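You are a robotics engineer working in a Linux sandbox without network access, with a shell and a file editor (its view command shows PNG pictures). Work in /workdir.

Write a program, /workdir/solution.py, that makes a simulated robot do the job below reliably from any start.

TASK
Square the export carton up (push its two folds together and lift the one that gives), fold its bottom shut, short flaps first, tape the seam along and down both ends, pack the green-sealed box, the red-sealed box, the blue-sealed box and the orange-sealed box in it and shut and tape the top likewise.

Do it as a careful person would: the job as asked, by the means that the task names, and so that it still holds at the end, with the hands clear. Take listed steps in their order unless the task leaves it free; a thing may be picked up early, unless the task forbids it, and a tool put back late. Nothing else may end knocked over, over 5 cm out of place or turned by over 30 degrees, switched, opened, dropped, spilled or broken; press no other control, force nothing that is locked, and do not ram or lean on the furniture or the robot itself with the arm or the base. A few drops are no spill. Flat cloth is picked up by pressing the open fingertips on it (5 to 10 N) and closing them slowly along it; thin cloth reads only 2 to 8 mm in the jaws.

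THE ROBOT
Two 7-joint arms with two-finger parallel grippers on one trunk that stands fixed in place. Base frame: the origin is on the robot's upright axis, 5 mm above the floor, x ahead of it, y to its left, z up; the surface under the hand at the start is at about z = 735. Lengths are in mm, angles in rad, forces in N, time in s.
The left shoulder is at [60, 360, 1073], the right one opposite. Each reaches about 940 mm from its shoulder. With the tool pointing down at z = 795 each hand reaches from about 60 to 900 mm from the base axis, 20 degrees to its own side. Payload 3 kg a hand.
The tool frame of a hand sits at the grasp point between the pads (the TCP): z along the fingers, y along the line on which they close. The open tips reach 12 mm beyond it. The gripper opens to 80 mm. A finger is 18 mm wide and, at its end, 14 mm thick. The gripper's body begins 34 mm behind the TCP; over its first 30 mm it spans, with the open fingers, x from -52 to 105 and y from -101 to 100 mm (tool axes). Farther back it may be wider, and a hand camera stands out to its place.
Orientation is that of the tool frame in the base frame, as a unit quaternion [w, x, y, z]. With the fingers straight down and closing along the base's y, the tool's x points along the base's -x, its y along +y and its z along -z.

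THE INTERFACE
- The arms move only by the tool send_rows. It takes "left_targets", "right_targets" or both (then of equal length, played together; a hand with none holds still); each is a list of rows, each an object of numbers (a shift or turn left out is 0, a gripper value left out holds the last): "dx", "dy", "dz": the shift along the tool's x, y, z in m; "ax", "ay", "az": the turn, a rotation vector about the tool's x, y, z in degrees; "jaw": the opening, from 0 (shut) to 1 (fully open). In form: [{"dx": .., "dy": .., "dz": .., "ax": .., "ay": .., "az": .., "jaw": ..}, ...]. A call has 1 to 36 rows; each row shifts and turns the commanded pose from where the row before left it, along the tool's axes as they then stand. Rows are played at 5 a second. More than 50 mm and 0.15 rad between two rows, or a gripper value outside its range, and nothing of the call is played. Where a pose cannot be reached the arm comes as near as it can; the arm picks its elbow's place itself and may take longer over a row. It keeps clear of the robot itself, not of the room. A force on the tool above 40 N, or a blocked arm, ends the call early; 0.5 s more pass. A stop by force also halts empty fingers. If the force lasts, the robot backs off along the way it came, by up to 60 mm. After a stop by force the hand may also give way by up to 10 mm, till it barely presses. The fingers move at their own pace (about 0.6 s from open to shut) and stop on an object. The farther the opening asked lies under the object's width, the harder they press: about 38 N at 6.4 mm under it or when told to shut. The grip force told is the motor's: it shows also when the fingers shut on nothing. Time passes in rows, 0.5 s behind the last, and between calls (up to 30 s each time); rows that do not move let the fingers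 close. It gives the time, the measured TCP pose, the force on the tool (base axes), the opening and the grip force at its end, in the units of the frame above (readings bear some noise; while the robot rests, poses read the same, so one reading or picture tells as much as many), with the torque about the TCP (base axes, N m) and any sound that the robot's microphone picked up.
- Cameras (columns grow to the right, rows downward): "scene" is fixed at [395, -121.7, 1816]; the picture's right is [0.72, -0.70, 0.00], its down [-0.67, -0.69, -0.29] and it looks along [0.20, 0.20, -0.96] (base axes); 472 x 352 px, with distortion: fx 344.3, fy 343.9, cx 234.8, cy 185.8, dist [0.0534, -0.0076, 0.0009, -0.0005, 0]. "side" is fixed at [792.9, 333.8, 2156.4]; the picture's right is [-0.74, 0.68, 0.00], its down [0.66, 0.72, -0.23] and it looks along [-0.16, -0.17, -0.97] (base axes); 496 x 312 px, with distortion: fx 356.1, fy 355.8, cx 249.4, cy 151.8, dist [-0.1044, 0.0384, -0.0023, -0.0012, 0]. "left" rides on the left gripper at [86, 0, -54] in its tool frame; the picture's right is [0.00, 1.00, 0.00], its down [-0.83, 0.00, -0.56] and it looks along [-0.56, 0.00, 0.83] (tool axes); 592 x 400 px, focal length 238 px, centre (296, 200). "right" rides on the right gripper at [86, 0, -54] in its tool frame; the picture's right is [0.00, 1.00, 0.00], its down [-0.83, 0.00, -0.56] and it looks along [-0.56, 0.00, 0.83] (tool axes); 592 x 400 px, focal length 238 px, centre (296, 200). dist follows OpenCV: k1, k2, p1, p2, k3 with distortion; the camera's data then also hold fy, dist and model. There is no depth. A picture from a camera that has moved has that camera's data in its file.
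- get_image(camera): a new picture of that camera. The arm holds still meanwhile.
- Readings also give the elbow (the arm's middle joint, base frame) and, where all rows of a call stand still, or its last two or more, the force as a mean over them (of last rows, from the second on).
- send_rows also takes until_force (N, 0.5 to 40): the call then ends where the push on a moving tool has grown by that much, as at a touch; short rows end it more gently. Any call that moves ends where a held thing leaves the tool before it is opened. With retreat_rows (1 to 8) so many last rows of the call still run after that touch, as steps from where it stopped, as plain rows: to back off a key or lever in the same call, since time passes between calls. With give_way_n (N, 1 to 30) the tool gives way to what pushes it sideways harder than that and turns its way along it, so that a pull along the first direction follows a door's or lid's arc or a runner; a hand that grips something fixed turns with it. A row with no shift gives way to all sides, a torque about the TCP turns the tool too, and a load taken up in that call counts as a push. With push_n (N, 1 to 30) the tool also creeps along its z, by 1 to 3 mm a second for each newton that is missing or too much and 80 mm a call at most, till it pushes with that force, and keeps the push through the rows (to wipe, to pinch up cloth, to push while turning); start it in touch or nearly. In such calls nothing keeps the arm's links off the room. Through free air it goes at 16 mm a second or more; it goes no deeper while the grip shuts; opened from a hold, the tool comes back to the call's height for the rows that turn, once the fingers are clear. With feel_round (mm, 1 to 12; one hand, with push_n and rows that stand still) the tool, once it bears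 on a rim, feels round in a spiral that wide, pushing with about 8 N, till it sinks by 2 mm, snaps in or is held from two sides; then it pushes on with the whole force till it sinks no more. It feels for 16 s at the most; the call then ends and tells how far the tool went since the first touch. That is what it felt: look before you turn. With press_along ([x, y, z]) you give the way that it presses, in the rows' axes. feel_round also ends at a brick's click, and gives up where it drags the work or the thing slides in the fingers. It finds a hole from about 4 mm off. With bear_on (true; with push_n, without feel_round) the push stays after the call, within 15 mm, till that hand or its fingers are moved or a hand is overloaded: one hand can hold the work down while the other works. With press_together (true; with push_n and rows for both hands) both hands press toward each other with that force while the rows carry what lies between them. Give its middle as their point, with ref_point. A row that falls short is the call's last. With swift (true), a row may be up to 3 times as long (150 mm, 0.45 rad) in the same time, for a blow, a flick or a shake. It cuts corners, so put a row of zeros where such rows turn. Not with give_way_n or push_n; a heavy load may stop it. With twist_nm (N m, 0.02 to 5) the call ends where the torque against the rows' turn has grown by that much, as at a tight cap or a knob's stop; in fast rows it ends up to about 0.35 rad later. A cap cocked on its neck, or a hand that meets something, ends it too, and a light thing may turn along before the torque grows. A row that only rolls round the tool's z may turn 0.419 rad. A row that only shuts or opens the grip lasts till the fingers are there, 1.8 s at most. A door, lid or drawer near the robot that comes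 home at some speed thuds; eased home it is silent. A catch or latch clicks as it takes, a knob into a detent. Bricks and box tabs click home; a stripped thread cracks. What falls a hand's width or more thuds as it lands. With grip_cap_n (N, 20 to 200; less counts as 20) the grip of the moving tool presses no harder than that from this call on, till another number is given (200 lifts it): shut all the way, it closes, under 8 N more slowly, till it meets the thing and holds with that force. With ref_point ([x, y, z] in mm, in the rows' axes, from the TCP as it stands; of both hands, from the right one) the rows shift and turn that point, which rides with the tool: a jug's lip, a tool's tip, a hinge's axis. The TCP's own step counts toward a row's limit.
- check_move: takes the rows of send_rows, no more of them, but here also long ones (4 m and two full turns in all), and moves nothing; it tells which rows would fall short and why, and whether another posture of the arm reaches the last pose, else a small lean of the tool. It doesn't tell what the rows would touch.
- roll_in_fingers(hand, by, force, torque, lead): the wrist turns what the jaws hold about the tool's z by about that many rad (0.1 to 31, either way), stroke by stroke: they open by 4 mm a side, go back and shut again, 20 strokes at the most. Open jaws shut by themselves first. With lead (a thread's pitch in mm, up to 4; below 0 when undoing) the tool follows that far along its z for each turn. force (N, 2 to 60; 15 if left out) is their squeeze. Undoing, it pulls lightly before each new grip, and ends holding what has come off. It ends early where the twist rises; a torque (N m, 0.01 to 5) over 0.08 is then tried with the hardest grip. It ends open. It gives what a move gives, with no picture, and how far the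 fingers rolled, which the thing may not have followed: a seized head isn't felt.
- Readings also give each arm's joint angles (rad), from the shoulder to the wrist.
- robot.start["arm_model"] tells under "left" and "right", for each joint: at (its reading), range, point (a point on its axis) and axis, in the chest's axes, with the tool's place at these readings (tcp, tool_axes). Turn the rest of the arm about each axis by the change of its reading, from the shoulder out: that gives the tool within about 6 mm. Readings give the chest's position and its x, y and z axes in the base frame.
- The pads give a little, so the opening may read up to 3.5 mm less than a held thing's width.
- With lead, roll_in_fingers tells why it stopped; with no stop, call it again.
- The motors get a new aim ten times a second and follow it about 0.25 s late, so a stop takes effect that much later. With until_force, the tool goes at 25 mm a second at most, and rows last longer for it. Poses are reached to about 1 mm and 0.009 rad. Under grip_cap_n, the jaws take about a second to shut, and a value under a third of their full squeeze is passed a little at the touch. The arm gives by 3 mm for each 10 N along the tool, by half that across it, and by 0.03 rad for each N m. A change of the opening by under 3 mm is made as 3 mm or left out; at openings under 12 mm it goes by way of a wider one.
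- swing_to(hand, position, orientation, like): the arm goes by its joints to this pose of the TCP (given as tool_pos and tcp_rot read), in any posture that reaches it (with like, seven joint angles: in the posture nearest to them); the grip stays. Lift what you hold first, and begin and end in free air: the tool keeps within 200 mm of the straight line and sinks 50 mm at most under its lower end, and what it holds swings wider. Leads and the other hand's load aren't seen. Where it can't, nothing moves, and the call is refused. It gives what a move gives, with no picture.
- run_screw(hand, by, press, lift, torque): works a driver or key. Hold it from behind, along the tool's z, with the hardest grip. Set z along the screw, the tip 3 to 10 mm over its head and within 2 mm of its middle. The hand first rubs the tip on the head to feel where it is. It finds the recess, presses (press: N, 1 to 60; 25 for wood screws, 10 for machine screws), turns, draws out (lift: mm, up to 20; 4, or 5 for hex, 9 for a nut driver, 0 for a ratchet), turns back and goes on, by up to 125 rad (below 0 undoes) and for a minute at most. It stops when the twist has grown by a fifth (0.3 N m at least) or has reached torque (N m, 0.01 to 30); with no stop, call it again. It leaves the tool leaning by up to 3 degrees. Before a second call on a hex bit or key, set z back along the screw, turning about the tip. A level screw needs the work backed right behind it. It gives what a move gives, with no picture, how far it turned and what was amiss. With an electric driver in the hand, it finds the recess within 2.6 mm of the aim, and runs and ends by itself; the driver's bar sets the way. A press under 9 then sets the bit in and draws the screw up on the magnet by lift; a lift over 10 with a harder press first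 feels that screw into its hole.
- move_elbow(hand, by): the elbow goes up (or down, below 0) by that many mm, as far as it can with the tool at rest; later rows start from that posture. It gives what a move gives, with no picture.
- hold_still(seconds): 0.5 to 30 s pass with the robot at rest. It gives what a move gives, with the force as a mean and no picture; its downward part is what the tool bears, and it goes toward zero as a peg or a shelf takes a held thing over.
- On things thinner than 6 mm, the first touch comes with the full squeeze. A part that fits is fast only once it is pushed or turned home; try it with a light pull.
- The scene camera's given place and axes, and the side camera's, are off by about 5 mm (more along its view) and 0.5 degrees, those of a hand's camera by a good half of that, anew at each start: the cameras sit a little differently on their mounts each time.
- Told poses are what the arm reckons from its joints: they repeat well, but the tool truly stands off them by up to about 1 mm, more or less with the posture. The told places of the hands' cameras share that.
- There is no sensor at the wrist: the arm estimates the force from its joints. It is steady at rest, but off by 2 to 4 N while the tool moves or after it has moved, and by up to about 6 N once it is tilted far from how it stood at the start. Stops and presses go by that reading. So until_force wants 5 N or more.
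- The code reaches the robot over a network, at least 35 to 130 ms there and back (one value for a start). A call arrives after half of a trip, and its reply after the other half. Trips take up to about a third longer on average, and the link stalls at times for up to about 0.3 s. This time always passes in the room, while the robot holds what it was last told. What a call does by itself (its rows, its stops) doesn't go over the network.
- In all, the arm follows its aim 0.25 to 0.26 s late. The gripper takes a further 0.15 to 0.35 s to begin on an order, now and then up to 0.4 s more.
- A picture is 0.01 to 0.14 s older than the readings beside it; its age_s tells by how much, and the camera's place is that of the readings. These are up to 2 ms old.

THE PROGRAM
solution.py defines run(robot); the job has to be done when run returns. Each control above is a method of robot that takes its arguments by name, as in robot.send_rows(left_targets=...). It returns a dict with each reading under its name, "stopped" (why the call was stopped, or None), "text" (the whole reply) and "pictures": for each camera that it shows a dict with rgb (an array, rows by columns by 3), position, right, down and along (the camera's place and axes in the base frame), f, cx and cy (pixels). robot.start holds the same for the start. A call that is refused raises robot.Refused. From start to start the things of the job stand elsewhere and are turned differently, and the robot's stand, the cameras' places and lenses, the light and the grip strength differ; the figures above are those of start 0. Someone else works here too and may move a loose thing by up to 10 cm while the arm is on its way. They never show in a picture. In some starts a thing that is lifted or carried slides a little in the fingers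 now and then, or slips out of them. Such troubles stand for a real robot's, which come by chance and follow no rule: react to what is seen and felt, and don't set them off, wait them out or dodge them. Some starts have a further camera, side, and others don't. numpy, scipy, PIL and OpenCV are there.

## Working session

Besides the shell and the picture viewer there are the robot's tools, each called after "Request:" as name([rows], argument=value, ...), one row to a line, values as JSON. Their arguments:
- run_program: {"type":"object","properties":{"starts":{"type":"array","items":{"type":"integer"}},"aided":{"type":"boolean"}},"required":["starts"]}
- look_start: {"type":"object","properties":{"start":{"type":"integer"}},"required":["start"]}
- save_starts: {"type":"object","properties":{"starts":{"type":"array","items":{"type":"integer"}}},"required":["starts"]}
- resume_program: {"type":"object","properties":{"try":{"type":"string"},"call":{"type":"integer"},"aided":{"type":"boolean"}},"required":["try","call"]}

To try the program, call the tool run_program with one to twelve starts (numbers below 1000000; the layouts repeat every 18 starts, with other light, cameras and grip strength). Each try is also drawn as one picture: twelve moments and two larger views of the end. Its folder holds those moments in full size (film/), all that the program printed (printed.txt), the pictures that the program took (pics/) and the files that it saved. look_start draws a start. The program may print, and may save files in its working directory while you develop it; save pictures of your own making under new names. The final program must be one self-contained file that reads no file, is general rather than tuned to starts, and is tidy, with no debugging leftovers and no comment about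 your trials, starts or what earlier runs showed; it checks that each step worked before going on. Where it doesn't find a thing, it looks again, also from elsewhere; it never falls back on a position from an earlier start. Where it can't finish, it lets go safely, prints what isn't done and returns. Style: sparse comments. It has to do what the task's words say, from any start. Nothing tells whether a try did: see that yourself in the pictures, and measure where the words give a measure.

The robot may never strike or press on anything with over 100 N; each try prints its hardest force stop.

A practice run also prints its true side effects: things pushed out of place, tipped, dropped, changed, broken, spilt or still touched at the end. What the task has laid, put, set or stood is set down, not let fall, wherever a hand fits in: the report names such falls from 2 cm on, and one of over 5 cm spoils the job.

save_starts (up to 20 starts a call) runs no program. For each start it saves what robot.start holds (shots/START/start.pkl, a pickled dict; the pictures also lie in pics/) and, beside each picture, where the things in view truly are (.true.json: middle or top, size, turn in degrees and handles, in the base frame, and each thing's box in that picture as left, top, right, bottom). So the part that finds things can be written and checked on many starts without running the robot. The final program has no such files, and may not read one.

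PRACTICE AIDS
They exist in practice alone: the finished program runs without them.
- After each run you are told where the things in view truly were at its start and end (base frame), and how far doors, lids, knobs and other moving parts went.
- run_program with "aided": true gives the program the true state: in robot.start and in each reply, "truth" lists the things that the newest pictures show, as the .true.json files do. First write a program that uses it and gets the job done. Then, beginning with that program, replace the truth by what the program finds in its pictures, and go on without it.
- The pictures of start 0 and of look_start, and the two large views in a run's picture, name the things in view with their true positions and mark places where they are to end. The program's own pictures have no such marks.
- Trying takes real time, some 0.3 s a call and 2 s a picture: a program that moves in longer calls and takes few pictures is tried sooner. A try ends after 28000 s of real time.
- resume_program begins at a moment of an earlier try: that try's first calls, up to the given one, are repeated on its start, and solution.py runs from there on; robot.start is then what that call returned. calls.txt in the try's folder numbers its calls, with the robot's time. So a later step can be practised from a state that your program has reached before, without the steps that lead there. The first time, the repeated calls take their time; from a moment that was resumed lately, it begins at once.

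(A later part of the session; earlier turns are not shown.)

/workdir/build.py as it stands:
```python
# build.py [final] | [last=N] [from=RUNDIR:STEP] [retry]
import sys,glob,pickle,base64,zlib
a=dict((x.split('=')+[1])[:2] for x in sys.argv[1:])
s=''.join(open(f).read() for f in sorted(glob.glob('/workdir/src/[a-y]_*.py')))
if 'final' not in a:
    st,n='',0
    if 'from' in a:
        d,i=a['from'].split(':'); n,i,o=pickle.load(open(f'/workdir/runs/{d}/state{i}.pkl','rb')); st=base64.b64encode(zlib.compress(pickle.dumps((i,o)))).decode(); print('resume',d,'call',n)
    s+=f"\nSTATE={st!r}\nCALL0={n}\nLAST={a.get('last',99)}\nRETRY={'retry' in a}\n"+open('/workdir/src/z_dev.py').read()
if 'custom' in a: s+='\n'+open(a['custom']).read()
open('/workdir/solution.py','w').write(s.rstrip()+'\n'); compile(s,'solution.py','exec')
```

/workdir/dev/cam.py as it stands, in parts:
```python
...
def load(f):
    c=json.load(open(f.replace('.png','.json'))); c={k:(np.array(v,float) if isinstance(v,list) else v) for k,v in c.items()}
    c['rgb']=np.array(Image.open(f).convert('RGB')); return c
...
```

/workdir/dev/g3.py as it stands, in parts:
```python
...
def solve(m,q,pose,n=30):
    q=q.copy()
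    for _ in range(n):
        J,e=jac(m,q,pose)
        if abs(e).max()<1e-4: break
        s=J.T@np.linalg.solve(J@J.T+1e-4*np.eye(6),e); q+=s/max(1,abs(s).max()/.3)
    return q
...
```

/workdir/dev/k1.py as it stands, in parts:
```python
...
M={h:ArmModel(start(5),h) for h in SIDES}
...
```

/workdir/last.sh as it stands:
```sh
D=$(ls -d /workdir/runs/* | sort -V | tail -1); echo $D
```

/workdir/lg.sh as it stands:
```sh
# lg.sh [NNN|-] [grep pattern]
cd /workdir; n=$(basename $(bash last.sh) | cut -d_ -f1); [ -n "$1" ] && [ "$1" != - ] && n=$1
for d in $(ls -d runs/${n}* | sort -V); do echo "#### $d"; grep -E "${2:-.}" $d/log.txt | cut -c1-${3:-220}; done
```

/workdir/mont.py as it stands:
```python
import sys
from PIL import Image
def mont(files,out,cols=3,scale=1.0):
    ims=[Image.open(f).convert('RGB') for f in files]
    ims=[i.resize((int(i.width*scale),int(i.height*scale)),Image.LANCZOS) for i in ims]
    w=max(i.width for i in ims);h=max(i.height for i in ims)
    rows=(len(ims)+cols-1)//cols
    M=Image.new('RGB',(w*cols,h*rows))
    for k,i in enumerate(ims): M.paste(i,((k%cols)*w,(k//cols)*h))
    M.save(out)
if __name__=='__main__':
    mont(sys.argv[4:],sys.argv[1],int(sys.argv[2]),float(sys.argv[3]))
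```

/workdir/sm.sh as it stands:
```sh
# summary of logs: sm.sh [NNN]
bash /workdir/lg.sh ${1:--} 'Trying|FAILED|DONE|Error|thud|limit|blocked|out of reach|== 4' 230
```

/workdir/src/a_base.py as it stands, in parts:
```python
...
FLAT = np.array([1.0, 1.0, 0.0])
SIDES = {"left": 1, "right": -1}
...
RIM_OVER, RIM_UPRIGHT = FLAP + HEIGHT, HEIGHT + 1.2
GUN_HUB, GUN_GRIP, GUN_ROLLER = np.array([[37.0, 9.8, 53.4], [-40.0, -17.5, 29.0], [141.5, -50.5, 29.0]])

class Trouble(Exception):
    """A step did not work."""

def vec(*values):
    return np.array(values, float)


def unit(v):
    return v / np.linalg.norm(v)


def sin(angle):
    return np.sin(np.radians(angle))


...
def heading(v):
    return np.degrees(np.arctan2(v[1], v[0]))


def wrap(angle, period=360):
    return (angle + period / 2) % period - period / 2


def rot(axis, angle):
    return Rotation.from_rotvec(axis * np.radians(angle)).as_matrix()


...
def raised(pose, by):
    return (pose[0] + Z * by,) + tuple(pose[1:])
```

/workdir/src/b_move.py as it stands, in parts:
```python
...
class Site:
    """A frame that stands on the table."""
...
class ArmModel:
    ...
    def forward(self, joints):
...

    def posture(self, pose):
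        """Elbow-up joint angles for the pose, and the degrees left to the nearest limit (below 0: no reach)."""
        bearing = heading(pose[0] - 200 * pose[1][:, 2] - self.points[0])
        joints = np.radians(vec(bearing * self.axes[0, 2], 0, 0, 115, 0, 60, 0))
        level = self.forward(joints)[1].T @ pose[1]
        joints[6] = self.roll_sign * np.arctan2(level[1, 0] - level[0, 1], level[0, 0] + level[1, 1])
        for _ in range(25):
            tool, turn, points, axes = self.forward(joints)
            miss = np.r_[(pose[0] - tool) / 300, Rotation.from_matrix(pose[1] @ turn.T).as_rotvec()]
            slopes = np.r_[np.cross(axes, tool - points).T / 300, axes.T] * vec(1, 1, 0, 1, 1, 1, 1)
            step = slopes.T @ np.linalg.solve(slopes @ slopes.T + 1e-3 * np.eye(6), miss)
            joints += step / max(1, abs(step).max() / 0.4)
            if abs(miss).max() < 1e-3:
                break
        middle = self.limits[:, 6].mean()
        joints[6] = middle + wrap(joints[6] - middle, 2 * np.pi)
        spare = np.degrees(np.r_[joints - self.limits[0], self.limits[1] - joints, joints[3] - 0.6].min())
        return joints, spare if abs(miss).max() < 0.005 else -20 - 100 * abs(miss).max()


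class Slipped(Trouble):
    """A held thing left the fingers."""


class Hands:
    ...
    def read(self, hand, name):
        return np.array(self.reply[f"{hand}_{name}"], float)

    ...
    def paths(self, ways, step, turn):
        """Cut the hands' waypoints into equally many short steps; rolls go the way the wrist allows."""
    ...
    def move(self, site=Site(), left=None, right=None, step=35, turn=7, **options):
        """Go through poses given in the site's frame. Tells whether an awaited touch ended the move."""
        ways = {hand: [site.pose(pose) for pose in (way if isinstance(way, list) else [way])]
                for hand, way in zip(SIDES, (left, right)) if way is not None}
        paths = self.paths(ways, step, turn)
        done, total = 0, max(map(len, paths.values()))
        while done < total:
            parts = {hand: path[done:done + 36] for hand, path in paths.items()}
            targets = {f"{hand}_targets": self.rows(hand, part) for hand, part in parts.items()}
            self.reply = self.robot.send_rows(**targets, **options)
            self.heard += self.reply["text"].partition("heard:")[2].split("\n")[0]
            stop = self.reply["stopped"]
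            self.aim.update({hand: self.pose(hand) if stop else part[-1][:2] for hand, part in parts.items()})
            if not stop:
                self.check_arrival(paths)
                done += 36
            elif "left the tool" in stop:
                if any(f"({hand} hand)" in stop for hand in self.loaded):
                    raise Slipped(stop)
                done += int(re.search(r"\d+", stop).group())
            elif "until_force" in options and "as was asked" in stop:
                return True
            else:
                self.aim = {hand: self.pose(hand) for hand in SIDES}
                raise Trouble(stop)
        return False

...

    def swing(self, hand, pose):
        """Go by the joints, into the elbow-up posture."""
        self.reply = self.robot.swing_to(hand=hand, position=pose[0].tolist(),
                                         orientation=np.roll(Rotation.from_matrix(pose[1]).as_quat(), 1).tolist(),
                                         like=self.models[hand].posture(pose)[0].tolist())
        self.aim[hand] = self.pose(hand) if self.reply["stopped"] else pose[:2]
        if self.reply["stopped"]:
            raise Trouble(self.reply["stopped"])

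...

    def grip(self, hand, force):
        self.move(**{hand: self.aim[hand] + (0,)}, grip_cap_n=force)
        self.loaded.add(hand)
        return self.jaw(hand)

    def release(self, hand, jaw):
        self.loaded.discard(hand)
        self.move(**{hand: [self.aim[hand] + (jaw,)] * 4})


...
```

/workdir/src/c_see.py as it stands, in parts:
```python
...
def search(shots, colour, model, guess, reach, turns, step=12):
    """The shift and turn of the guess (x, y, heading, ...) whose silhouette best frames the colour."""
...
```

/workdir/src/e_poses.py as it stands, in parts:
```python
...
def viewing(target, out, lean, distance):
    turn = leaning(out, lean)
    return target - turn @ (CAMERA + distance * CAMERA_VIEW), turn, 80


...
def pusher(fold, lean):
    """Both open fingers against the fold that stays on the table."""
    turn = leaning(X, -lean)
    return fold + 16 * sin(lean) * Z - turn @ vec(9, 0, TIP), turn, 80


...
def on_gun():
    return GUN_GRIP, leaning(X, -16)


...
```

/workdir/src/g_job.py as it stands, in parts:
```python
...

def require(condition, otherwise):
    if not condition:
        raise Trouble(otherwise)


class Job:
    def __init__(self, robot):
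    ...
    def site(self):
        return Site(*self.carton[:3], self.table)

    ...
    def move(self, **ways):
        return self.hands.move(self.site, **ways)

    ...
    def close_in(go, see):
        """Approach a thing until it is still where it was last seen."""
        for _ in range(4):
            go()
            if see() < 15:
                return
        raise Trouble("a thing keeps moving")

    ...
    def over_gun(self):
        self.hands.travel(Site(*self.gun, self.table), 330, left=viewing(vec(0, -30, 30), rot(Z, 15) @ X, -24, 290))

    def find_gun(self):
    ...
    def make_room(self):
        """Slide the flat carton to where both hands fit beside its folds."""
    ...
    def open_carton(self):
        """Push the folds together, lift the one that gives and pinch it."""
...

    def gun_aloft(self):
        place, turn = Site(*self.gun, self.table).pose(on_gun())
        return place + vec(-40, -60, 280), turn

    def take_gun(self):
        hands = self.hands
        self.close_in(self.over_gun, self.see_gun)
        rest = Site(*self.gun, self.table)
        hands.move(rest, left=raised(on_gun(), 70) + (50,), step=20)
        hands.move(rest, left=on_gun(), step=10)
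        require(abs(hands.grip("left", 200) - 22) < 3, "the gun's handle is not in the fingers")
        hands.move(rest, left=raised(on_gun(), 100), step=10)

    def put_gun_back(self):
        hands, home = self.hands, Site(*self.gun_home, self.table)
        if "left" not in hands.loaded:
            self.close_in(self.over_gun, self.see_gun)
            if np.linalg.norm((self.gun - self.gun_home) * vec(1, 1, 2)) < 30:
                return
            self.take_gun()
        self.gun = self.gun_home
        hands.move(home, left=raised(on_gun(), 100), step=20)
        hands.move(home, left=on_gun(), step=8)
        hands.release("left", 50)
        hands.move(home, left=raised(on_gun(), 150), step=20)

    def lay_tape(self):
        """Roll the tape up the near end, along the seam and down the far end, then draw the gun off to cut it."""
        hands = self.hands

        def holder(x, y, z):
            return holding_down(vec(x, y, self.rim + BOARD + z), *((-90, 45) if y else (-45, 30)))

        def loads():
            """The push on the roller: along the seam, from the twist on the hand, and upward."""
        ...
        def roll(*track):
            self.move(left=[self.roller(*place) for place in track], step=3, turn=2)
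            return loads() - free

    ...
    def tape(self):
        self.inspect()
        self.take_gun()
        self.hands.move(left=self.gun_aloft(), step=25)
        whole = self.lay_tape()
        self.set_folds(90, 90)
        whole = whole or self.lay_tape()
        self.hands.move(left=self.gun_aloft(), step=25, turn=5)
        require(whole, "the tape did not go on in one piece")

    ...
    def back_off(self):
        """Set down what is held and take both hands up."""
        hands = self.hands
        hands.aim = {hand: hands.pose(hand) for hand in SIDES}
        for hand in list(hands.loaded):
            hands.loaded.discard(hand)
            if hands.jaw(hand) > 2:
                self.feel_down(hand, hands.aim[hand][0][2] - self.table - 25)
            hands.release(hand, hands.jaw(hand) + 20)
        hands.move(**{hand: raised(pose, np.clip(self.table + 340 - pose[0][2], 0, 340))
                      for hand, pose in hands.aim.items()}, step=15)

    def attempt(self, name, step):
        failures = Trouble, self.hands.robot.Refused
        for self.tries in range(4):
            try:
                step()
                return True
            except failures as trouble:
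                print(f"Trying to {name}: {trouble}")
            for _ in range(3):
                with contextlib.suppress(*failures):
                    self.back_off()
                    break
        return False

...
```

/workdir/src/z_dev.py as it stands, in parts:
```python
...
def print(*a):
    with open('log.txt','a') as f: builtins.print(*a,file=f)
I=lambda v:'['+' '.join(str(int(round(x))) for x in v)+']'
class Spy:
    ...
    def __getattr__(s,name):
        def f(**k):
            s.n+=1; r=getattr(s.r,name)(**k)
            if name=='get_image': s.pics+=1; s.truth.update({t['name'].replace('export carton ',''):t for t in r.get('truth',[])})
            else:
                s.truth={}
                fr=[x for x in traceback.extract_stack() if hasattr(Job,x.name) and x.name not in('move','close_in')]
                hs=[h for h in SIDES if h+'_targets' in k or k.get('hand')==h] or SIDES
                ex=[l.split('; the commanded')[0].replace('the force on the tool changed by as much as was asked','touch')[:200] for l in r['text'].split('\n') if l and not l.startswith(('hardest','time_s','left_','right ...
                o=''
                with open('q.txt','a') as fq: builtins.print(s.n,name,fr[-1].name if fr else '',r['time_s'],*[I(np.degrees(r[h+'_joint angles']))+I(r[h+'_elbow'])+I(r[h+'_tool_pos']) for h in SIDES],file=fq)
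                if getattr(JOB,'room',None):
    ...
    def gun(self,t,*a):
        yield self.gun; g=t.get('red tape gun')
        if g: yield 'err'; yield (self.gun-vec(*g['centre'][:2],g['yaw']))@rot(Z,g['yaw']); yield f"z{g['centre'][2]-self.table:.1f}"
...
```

```bash
cd /workdir && bash lg.sh - '#|array|Error|stop|WALL'; cat $(bash last.sh)/q.txt | cut -c1-200
```

```text
#### runs/067_start3
(array([-0.1,  1. ,  0. ]), np.float64(554.2680282710445))
  34 feel_down l F[0 0 0] w0.0  stopped in row 14 (left hand): touch
  # 0 [5 30 -3 130 30 24 55] [1 13 -1] [570 348 762] [-2 35 38 129 0 6 -142] [1 -9 2] None 99.0
  # 3 [3 30 -1 130 32 26 53] [0 7 1] [569 342 762] [-4 32 41 130 0 8 -142] [1 -4 0] None 100.7
  # 6 [1 30 1 130 34 27 51] [1 4 0] [568 337 762] [-6 30 43 130 1 9 -142] [1 -3 -2] None 101.9
  # 9 [-1 30 3 129 37 29 48] [2 4 4] [567 329 763] [-10 28 47 131 2 11 -142] [1 -1 -1] None 103.7
  # 12 [-3 30 5 129 39 30 46] [2 5 3] [566 319 763] [-13 26 51 131 4 13 -143] [0 -2 -2] None 104.9
  # 15 [-5 30 7 128 42 33 44] [2 4 3] [564 308 763] [-17 24 55 131 6 15 -144] [0 0 -1] None 106.1
  # 18 [-7 31 9 127 45 35 41] [3 3 4] [562 293 764] [-20 22 59 132 10 16 -146] [0 -2 0] None 107.8
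  # 21 [-9 32 12 127 49 38 38] [2 4 3] [558 276 764] [-23 21 62 131 11 17 -147] [0 0 0] None 109.2
  # 24 [-10 33 14 126 52 40 36] [4 6 4] [556 258 763] [-29 20 68 132 14 18 -149] [2 -4 1] None 110.9
  # 27 [-11 34 16 126 55 41 35] [2 2 2] [552 236 764] [-36 19 75 132 17 20 -151] [1 0 -2] stopped in row 3 (right hand): the held thing left the tool; the commanded pose is now the measured one 112.8
27 send_rows overview 50.7 [15 -11 -8 117 0 87 8][82 366 1399][505 300 1148] [10 0 18 105 7 87 26][132 -322 1389][505 -100 1148]
30 send_rows press_on_carton 54.0 [20 25 -5 105 2 50 -16][260 294 1323][679 182 930] [10 0 18 105 7 87 26][132 -322 1389][505 -100 1148]
33 send_rows press_on_carton 56.3 [19 39 -3 105 3 36 -16][311 278 1265][679 182 796] [10 0 18 105 7 87 26][132 -322 1389][505 -100 1148]
34 send_rows feel_down 59.8 [19 42 -3 104 3 34 -16][319 276 1253][678 182 773] [10 0 18 105 7 87 26][132 -322 1389][505 -100 1148]
35 send_rows make_room 64.6 [23 27 -2 135 3 18 -12][259 278 1319][529 182 773] [10 0 18 105 7 87 26][132 -322 1389][505 -100 1148]
36 send_rows overview 68.4 [15 -11 -7 117 1 88 7][83 365 1399][505 301 1148] [10 0 18 105 7 87 26][132 -322 1389][505 -100 1148]
39 send_rows open_carton 74.8 [10 1 -7 131 26 52 67][149 354 1387][560 284 981] [12 12 28 121 4 40 -135][186 -293 1367][516 32 987]
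42 send_rows open_carton 78.2 [9 27 -10 131 23 25 60][274 339 1319][574 374 786] [18 35 20 122 -8 17 -129][283 -257 1288][515 26 792]
43 send_rows open_carton 79.8 [8 30 -8 130 25 22 58][289 339 1305][575 372 762] [19 37 19 121 -9 15 -129][291 -252 1277][516 28 775]
44 send_rows open_carton 82.6 [10 30 -9 131 24 21 61][288 333 1305][573 367 762] [21 38 17 119 -9 18 -127][290 -245 1274][519 34 774]
45 send_rows open_carton 88.8 [-11 33 10 125 48 41 37][297 391 1296][562 300 764] [15 21 25 122 -2 29 -132][230 -279 1340][517 33 900]
46 send_rows open_carton 92.2 [8 30 -8 130 25 22 58][289 339 1305][574 372 761] [17 32 21 123 -7 18 -131][275 -264 1300][515 23 810]
47 send_rows open_carton 94.0 [8 30 -8 130 25 22 59][289 339 1305][575 372 761] [4 41 32 126 -4 3 -140][315 -298 1268][515 30 786]
48 send_rows open_carton 96.2 [10 30 -8 131 25 22 60][287 333 1306][572 359 762] [3 40 32 127 -4 3 -140][314 -301 1269][516 24 786]
49 send_rows open_carton 97.8 [7 30 -5 131 27 23 58][287 340 1307][570 354 762] [1 37 35 128 -1 4 -142][303 -308 1285][517 25 812]
```

```bash
cd /workdir && cat > dev/c1.py <<'E'
def custom(job):
    h=job.hands; old=h.robot.r.send_rows
    job.make_room()
    class R:
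        def __getattr__(s,n): return getattr(real,n)
        def send_rows(s,**k):
            n=len(k.get('left_targets',[]))
            if n<28 or spy.n<49: return real.send_rows(**k)
            c=[0]+list(range(26,n+1))
            for i,j in zip(c,c[1:]):
                r=real.send_rows(**{a:(b[i:j] if 'targets' in a else b) for a,b in k.items()})
                print('  #',j,n,I(r['left_force']),I(r['left_tool_pos']),I(r['right_force']),I(r['right_tool_pos']),r['right_gripper_width'],r['right_grip_force'],r['stopped'],[t['now'] for t in r['truth'] if 'wall' in t['name']])
            real.get_image(camera='scene'); real.get_image(camera='left'); real.get_image(camera='right'); raise Trouble('x')
    spy=h.robot; real=spy.r; spy.r=R()
    job.open_carton()
E
python3 build.py from=065_start3:4 custom=dev/c1.py
```

```text
resume 065_start3 call 26
```

Request:
resume_program(try="065_start3", call=26, aided=true)

```text
start 3: the program ran to its end; ended at 111 s after 33 calls; force stops 0; side effects: ship right is still touched; ship left is still touched; picture: runs/068_start3/film.png
truly, at the start (base frame, mm): green-sealed box middle [678.0, -236.0, 815.0], turned -39.0 degrees; export carton inside top [626.0, 270.0, 827.0], turned -102.0 degrees; red-sealed box middle [716.0, -192.0, 815.0], turned -39.0 degrees; blue-sealed box middle [751.0, -146.0, 815.0], turned -39.0 degrees; orange-sealed box middle [789.0, -102.0, 815.0], turned -39.0 degrees; export carton front bottom flap middle [583.0, 279.0, 750.0], turned to 0.0 degrees (shut 90.0, open 0.0); export carton left bottom flap middle [593.0, 308.0, 757.0], turned to 0.0 degrees (shut 90.0, open 0.0); export carton back bottom flap middle [551.0, 133.0, 759.0], turned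 to 0.0 degrees (shut 90.0, open 0.0); export carton right bottom flap middle [548.0, 103.0, 753.0], turned to -0.0 degrees (shut 90.0, open 0.0); export carton left wall middle [700.0, 285.0, 757.0], turned to 2.0 degrees (shut 90.0, open 0.0); export carton back wall middle [662.0, 109.0, 759.0], turned to 178.0 degrees (shut 90.0, open 0.0); export carton right wall middle [656.0, 79.0, 753.0], turned to 2.0 degrees (shut 90.0, open 0.0); ribbed foam stand middle [732.0, -169.0, 765.0], turned -39.0 degrees; red tape gun middle [629.0, 495.0, 777.0], turned 15.0 degrees
truly, at the end (base frame, mm): export carton middle [546.0, 128.0, 820.0], turned -103.0 degrees; green-sealed box middle [678.0, -236.0, 815.0], turned -39.0 degrees; export carton inside top [489.0, 194.0, 877.0], turned -103.0 degrees; red-sealed box middle [716.0, -192.0, 815.0], turned -39.0 degrees; blue-sealed box middle [751.0, -146.0, 815.0], turned -39.0 degrees; orange-sealed box middle [789.0, -102.0, 815.0], turned -39.0 degrees; export carton right wall middle [523.0, 26.0, 961.0], turned to 27.4 degrees (shut 90.0, open 0.0); export carton left wall middle [558.0, 182.0, 822.0], turned to 27.4 degrees (shut 90.0, open 0.0); export carton back wall middle [535.0, 80.0, 963.0], turned to 152.6 degrees (shut 90.0, open 0.0); export carton right bottom flap middle [416.0, 51.0, 961.0], turned to 0.0 degrees (shut 90.0, open 0.0); export carton right top flap middle [630.0, 2.0, 961.0], turned to 0.0 degrees (shut 90.0, open 0.0); export carton left bottom flap middle [451.0, 206.0, 822.0], turned to 0.0 degrees (shut 90.0, open 0.0); export carton left top flap middle [665.0, 158.0, 822.0], turned to 0.0 degrees (shut 90.0, open 0.0); export carton back bottom flap middle [424.0, 105.0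, 963.0], turned to 0.0 degrees (shut 90.0, open 0.0); export carton back top flap middle [646.0, 55.0, 963.0], turned to 0.0 degrees (shut 90.0, open 0.0); export carton front bottom flap middle [435.0, 154.0, 820.0], turned to 0.4 degrees (shut 90.0, open 0.0)
truly, parts that move: export carton front bottom flap turns from 90 (shut) to 0 (open) degrees: 0 at the start, 0 to 0.4 on the way, 0.4 at the end; export carton left bottom flap turns from 90 (shut) to 0 (open) degrees: 0 at the start, 0 to 0 on the way, 0 at the end; export carton back bottom flap turns from 90 (shut) to 0 (open) degrees: 0 at the start, 0 to 0 on the way, 0 at the end; export carton right bottom flap turns from 90 (shut) to 0 (open) degrees: -0 at the start, -0 to -0 on the way, 0 at the end; export carton left wall turns from 90 (shut) to 0 (open) degrees: 2 at the start, 2 to 63.1 on the way, 27.4 at the end; export carton back wall turns from 90 (shut) to 0 (open) degrees: 178 at the start, 116.9 to 178 on the way, 152.6 at the end; export carton right wall turns from 90 (shut) to 0 (open) degrees: 2 at the start, 2 to 27.4 on the way, 27.4 at the end; export carton back top flap turns from 90 (shut) to 0 (open) degrees: 0 at the start, 0 to 0 on the way, 0 at the end
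```

```bash
cd /workdir && bash lg.sh - '#|array|Error|stop|WALL'; D=$(bash last.sh); ls $D/pics | tail -7; python3 mont.py v/a.png 3 1 $(ls $D/pics/*.png | tail -3)
```

```text
#### runs/068_start3
  34 feel_down l F[-1 0 0] w0.0  stopped in row 14 (left hand): touch
  # 26 32 [1 5 3] [574 262 764] [0 -7 3] [520 26 974] 29.8 6.7 None [30.2, 149.8]
  # 27 32 [2 7 3] [574 256 764] [0 -3 0] [520 25 981] 29.0 3.9 None [28.5, 151.6]
  # 28 32 [3 4 2] [571 249 764] [-1 -2 -1] [519 24 987] 28.8 3.1 None [28.1, 152.0]
  # 29 32 [2 5 2] [570 242 764] [0 0 0] [519 23 993] 28.6 2.0 None [27.7, 152.3]
  # 30 32 [3 3 4] [568 235 763] [0 -2 -3] [519 22 999] 27.9 0.9 stopped in row 1 (right hand): the held thing left the tool; the commanded pose is now the measured one [27.4, 152.6]
  # 31 32 [1 2 2] [567 228 763] [2 -2 -3] [518 20 1005] 27.7 0.1 None [27.4, 152.6]
  # 32 32 [3 2 0] [565 222 764] [3 -2 -2] [519 18 1011] 27.7 0.2 None [27.4, 152.6]
053_right.png
073_scene.json
073_scene.png
074_left.json
074_left.png
075_right.json
075_right.png
```

View /workdir/v/a.png

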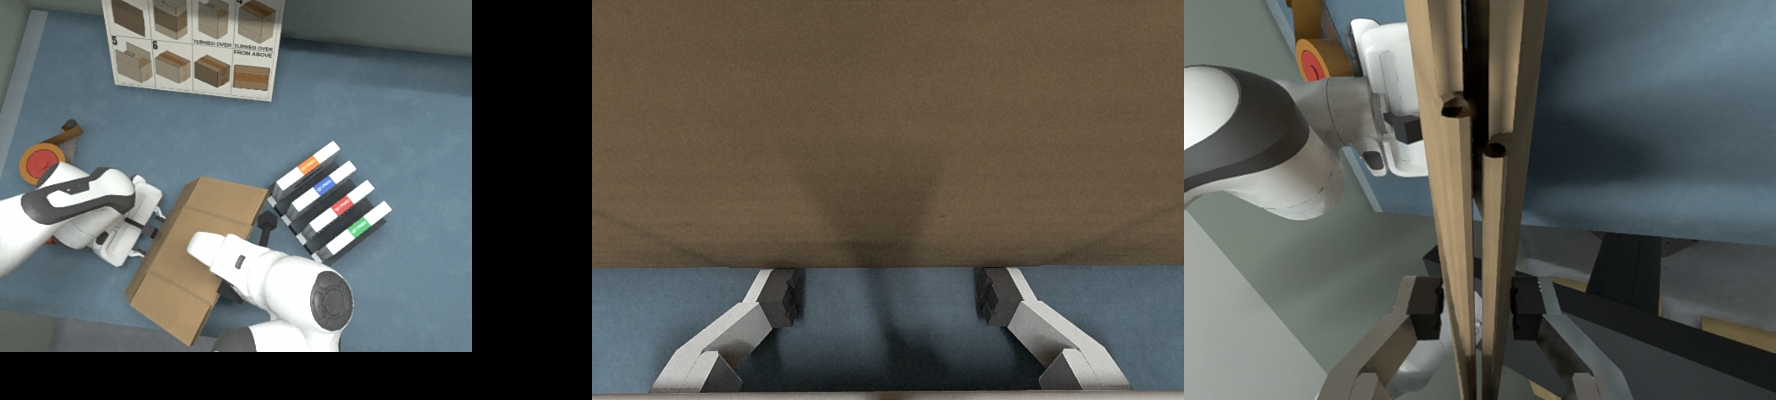

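```bash
cd /workdir && python3 - <<'E'
p='/workdir/src/b_move.py'; s=open(p).read()
old=s[s.index('    def posture(self, pose):'):s.index('class Slipped')]
new='''    def posture(self, pose, wrist=None):
        """Joint angles for the pose, and the degrees left to the nearest limit (below 0: no reach).

        The elbow is up, unless the last joint's angle is given.
        """
        bearing = heading(pose[0] - 200 * pose[1][:, 2] - self.points[0]) * self.axes[0, 2]
        if wrist is None:
            joints, free = np.radians(vec(bearing, 0, 0, 115, 0, 60, 0)), np.arange(7) != 2
            level = self.forward(joints)[1].T @ pose[1]
            joints[6] = self.roll_sign * np.arctan2(level[1, 0] - level[0, 1], level[0, 0] + level[1, 1])
        else:
            joints, free = np.radians(vec(bearing, 30, 0, 125, 0, 5, wrist)), np.arange(7) != 6
        for _ in range(25):
            tool, turn, points, axes = self.forward(joints)
            miss = np.r_[(pose[0] - tool) / 300, Rotation.from_matrix(pose[1] @ turn.T).as_rotvec()]
            slopes = np.r_[np.cross(axes, tool - points).T / 300, axes.T] * free
            step = slopes.T @ np.linalg.solve(slopes @ slopes.T + 1e-3 * np.eye(6), miss)
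            joints += step / max(1, abs(step).max() / 0.4)
            if abs(miss).max() < 1e-3:
                break
        middle = self.limits[:, 6].mean()
        joints[6] = middle + wrap(joints[6] - middle, 2 * np.pi)
        spare = np.degrees(np.r_[joints - self.limits[0], self.limits[1] - joints, joints[3] - 0.6].min())
        return joints, spare if abs(miss).max() < 0.005 else -20 - 100 * abs(miss).max()

    def lifted(self, pose, height):
        """The pose at no less than this height, drawn in towards the shoulder as far as the arm's length demands."""
        place = np.maximum(pose[0], (-np.inf, -np.inf, height))
        arm = place - 210 * pose[1][:, 2] - self.points[0]
        excess = np.linalg.norm(arm) - 760 if place[2] > pose[0][2] else 0
        return place - 1.2 * max(excess, 0) * unit(arm * FLAT), pose[1]


'''
s=s.replace(old,new)
old=s[s.index('    def swing(self, hand, pose):'):s.index('    def grip(self')]
new='''    def swing(self, hand, pose, wrist=None):
        """Go through free air by the joints, so that the elbow ends where it should."""
        joints = self.models[hand].posture(pose, wrist)[0]
        if abs(joints - self.read(hand, "joint angles")).max() > 0.2:
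            with contextlib.suppress(self.robot.Refused):
                self.reply = self.robot.swing_to(hand=hand, position=pose[0].tolist(), like=joints.tolist(),
                                                 orientation=np.roll(Rotation.from_matrix(pose[1]).as_quat(), 1).tolist())
                stop = self.reply["stopped"]
                self.aim[hand] = self.pose(hand) if stop else pose[:2]
                return require(not stop, stop)
        return self.move(**{hand: pose[:2]})

    def rise(self, height, hands=SIDES, **pace):
        ways = {hand: [raised(self.aim[hand], min(50, height - self.aim[hand][0][2])),
                       self.models[hand].lifted(self.aim[hand], height)]
                for hand in hands if self.aim[hand][0][2] < height - 5}
        if ways:
            self.move(**ways, **pace)

    def travel(self, site, height, **goals):
        """Rise to a height over the table, go across and come down to the goals."""
        def room_for(hand):
            return min(np.linalg.norm(goals[hand][0] - pose[0]) for other, pose in self.aim.items() if other != hand)

        goals, height = {hand: site.pose(goal) for hand, goal in goals.items()}, site.origin[2] + height
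        self.rise(height, goals)
        for hand in sorted(goals, key=room_for, reverse=True):
            self.swing(hand, self.models[hand].lifted(goals[hand], height))
        self.move(**goals)

'''
s=s.replace(old,new)
s=s.replace('''        done, total = 0, max(map(len, paths.values()))
''','''        done, total, may_go_on = 0, max(map(len, paths.values())), step < 8 and "until_force" not in options
''')
s=s.replace('''                return True
            else:
''','''                return True
            elif "passed its limit" in stop and may_go_on:
                done, may_go_on = done + int(re.search(r"\\d+", stop).group()), False
            else:
''')
open(p,'w').write(s)

p='/workdir/src/a_base.py'; s=open(p).read()
s=s.replace('''def vec(*values):''','''def require(condition, otherwise):
    if not condition:
        raise Trouble(otherwise)


def vec(*values):''')
s=s.replace("GUN_HUB,","GUN_WRIST = -190.0\nGUN_HUB,",1)
open(p,'w').write(s)

p='/workdir/src/e_poses.py'; s=open(p).read()
s=s.replace("return fold + 16 * sin(lean) * Z - turn","return fold + (16 * sin(lean) + lean ** 2 / 600) * Z - turn")
open(p,'w').write(s)

p='/workdir/src/g_job.py'; s=open(p).read()
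s=s.replace('''def require(condition, otherwise):
    if not condition:
        raise Trouble(otherwise)


''','')
s=s.replace('''        self.hands.travel(Site(*self.gun, self.table), 330, left=viewing(vec(0, -30, 30), rot(Z, 15) @ X, -24, 290))
''','''        self.hands.travel(self.bench, 330, left=viewing(vec(*self.gun[:2], 30) - 35 * Y, rot(Z, 55) @ X, -20, 290))
''')
old=s[s.index('    def gun_aloft(self):'):s.index('    def lay_tape(self):')]
new='''    def gun_aloft(self):
        return Site(self.gun[0] - 60, self.gun[1] - 90, 30, self.table).pose(raised(on_gun(), 280))

    def hover_over_gun(self, height):
        self.hands.swing("left", Site(*self.gun, self.table).pose(raised(on_gun(), height)), GUN_WRIST)

    def take_gun(self):
        hands = self.hands
        self.close_in(self.over_gun, self.see_gun)
        self.close_in(lambda: self.hover_over_gun(100), self.see_gun)
        rest = Site(*self.gun, self.table)
        hands.move(rest, left=raised(on_gun(), 55) + (50,), step=10)
        hands.move(rest, left=on_gun(), step=10)
        require(abs(hands.grip("left", 200) - 22) < 3, "the gun's handle is not in the fingers")
        hands.move(rest, left=raised(on_gun(), 100), step=10)

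    def put_gun_back(self):
        hands, home = self.hands, Site(*self.gun_home, self.table)
        if "left" not in hands.loaded:
            self.close_in(self.over_gun, self.see_gun)
            if np.linalg.norm((self.gun - self.gun_home) * vec(1, 1, 2)) < 30:
                return
            self.take_gun()
        self.gun = self.gun_home
        self.hover_over_gun(100)
        hands.move(home, left=on_gun(), step=8)
        hands.release("left", 50)
        hands.move(home, left=raised(on_gun(), 100), step=20)
        hands.swing("left", self.gun_aloft())

'''
s=s.replace(old,new)
s=s.replace('''        self.hands.move(left=self.gun_aloft(), step=25)
        whole''','''        self.hands.swing("left", self.gun_aloft())
        whole''')
s=s.replace('''        hands.move(**{hand: raised(pose, np.clip(self.table + 340 - pose[0][2], 0, 340))
                      for hand, pose in hands.aim.items()}, step=15)
''','''        hands.rise(self.table + 340, step=15)
''')
open(p,'w').write(s)

p='/workdir/src/z_dev.py'; s=open(p).read()
s=s.replace('''            s.n+=1; r=getattr(s.r,name)(**k)
''','''            s.n+=1
            try: r=getattr(s.r,name)(**k)
            except s.Refused as e: print(f'  {s.n} {name} REFUSED',[x.name for x in traceback.extract_stack() if hasattr(Job,x.name)][-2:],str(e)[:200]); raise
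''')
open(p,'w').write(s)
E
sed -i 's/Trying|FAILED/Trying|REFUSED|leant|FAILED/' sm.sh
cat > dev/g2.py <<'E'
__name__='x'; exec(open('/workdir/dev/k1.py').read())
import pickle
T=pickle.load(open('/workdir/dev/T.pkl','rb'))
for L,t in T.items():
    g=t['gun']
    if not g: continue
    s=Site(*g['centre'][:2],g['yaw'],t['z0'])
    q,sp=M['left'].posture(s.pose(raised(on_gun(),100)),-190); el=M['left'].forward(q)[2][3]
    q2,sp2=M['left'].posture(Site(g['centre'][0]-60,g['centre'][1]-90,30,t['z0']).pose(raised(on_gun(),280)))
    print(L,np.round(g['centre']),g['yaw'],np.degrees(q),round(sp),round(el[1]-g['centre'][1]),np.degrees(q2),round(sp2))
E
python3 dev/g2.py
```

```text
0 [667. 492. 763.] 3.0 [ -19.   21.    7.  132.    1.   12. -190.] 19 -82 [   1.   -8.    0.  137.  -13.   38. -140.] 37
1 [613. 652. 767.] 12.0 [ -50.   22.   21.  131.  -10.   13. -190.] 19 -165 [ -19.  -14.    0.  143.   -5.   35. -165.] 31
2 [575. 516. 766.] -12.0 [ -80.   21.   54.  146.  -32.   11. -190.] 19 -14 [  -2.  -25.    0.  153.  -12.   39. -144.] 21
3 [529. 484. 765.] 15.0 [  18.    6.  -26.  157.   17.    2. -190.] 17 -121 [   3.  -35.    0.  160.  -13.   42. -139.] 14
4 [660. 407. 761.] 15.0 [  38.   25.  -35.  133.   34.   14. -190.] 19 -128 [  11.   -8.    0.  136.  -16.   41. -128.] 38
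5 [656. 533. 761.] 20.0 [  10.   23.  -21.  131.   23.   13. -190.] 19 -177 [  -4.  -10.    0.  139.  -12.   37. -146.] 35
6 [819. 391. 763.] -1.0 [   7.   39.   -8.  100.   12.   26. -190.] 19 -49 [  10.   18.    0.  102.  -14.   48. -132.] 68
7 [573. 388. 768.] 17.0 [  63.   17.  -54.  148.   40.    9. -190.] 19 -122 [  16.  -22.    0.  149.  -17.   43. -123.] 25
8 [710. 557. 777.] 7.0 [ -23.   26.    7.  120.   -0.   19. -190.] 19 -124 [  -6.   -2.    0.  128.  -10.   40. -149.] 46
9 [691. 525. 778.] -9 [ -53.   28.   36.  124.  -24.   20. -190.] 19 -28 [  -3.   -5.    0.  132.  -11.   40. -145.] 42
11 [565. 633. 773.] 18.0 [ -42.   14.   14.  142.   -1.    9. -190.] 19 -185 [ -19.  -24.    0.  151.   -5.   37. -165.] 23
12 [662. 577. 768.] 7.0 [ -34.   23.   14.  128.   -5.   14. -190.] 19 -124 [  -9.   -9.    0.  137.   -9.   37. -152.] 37
13 [791. 467. 764.] 18.0 [  26.   43.  -35.  102.   37.   30. -190.] 19 -183 [   3.   12.    0.  111.  -12.   44. -139.] 63
14 [612. 469. 769.] -10.0 [ -56.   17.   40.  143.  -19.   10. -190.] 19 -12 [   4.  -18.    0.  146.  -14.   40. -136.] 28
15 [762. 443. 773.] 3.0 [   2.   30.   -7.  113.   10.   21. -190.] 19 -80 [   6.    7.    0.  116.  -13.   44. -136.] 58
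16 [637. 465. 773.] -7.0 [ -42.   17.   30.  139.  -13.   11. -190.] 19 -25 [   4.  -14.    0.  141.  -14.   40. -136.] 33
17 [763. 443. 766.] -3.0 [ -11.   31.    5.  113.   -0.   20. -190.] 19 -45 [   6.    8.    0.  117.  -14.   43. -136.] 57
```

```bash
cd /workdir && python3 build.py retry
```

```text
(no output)
```

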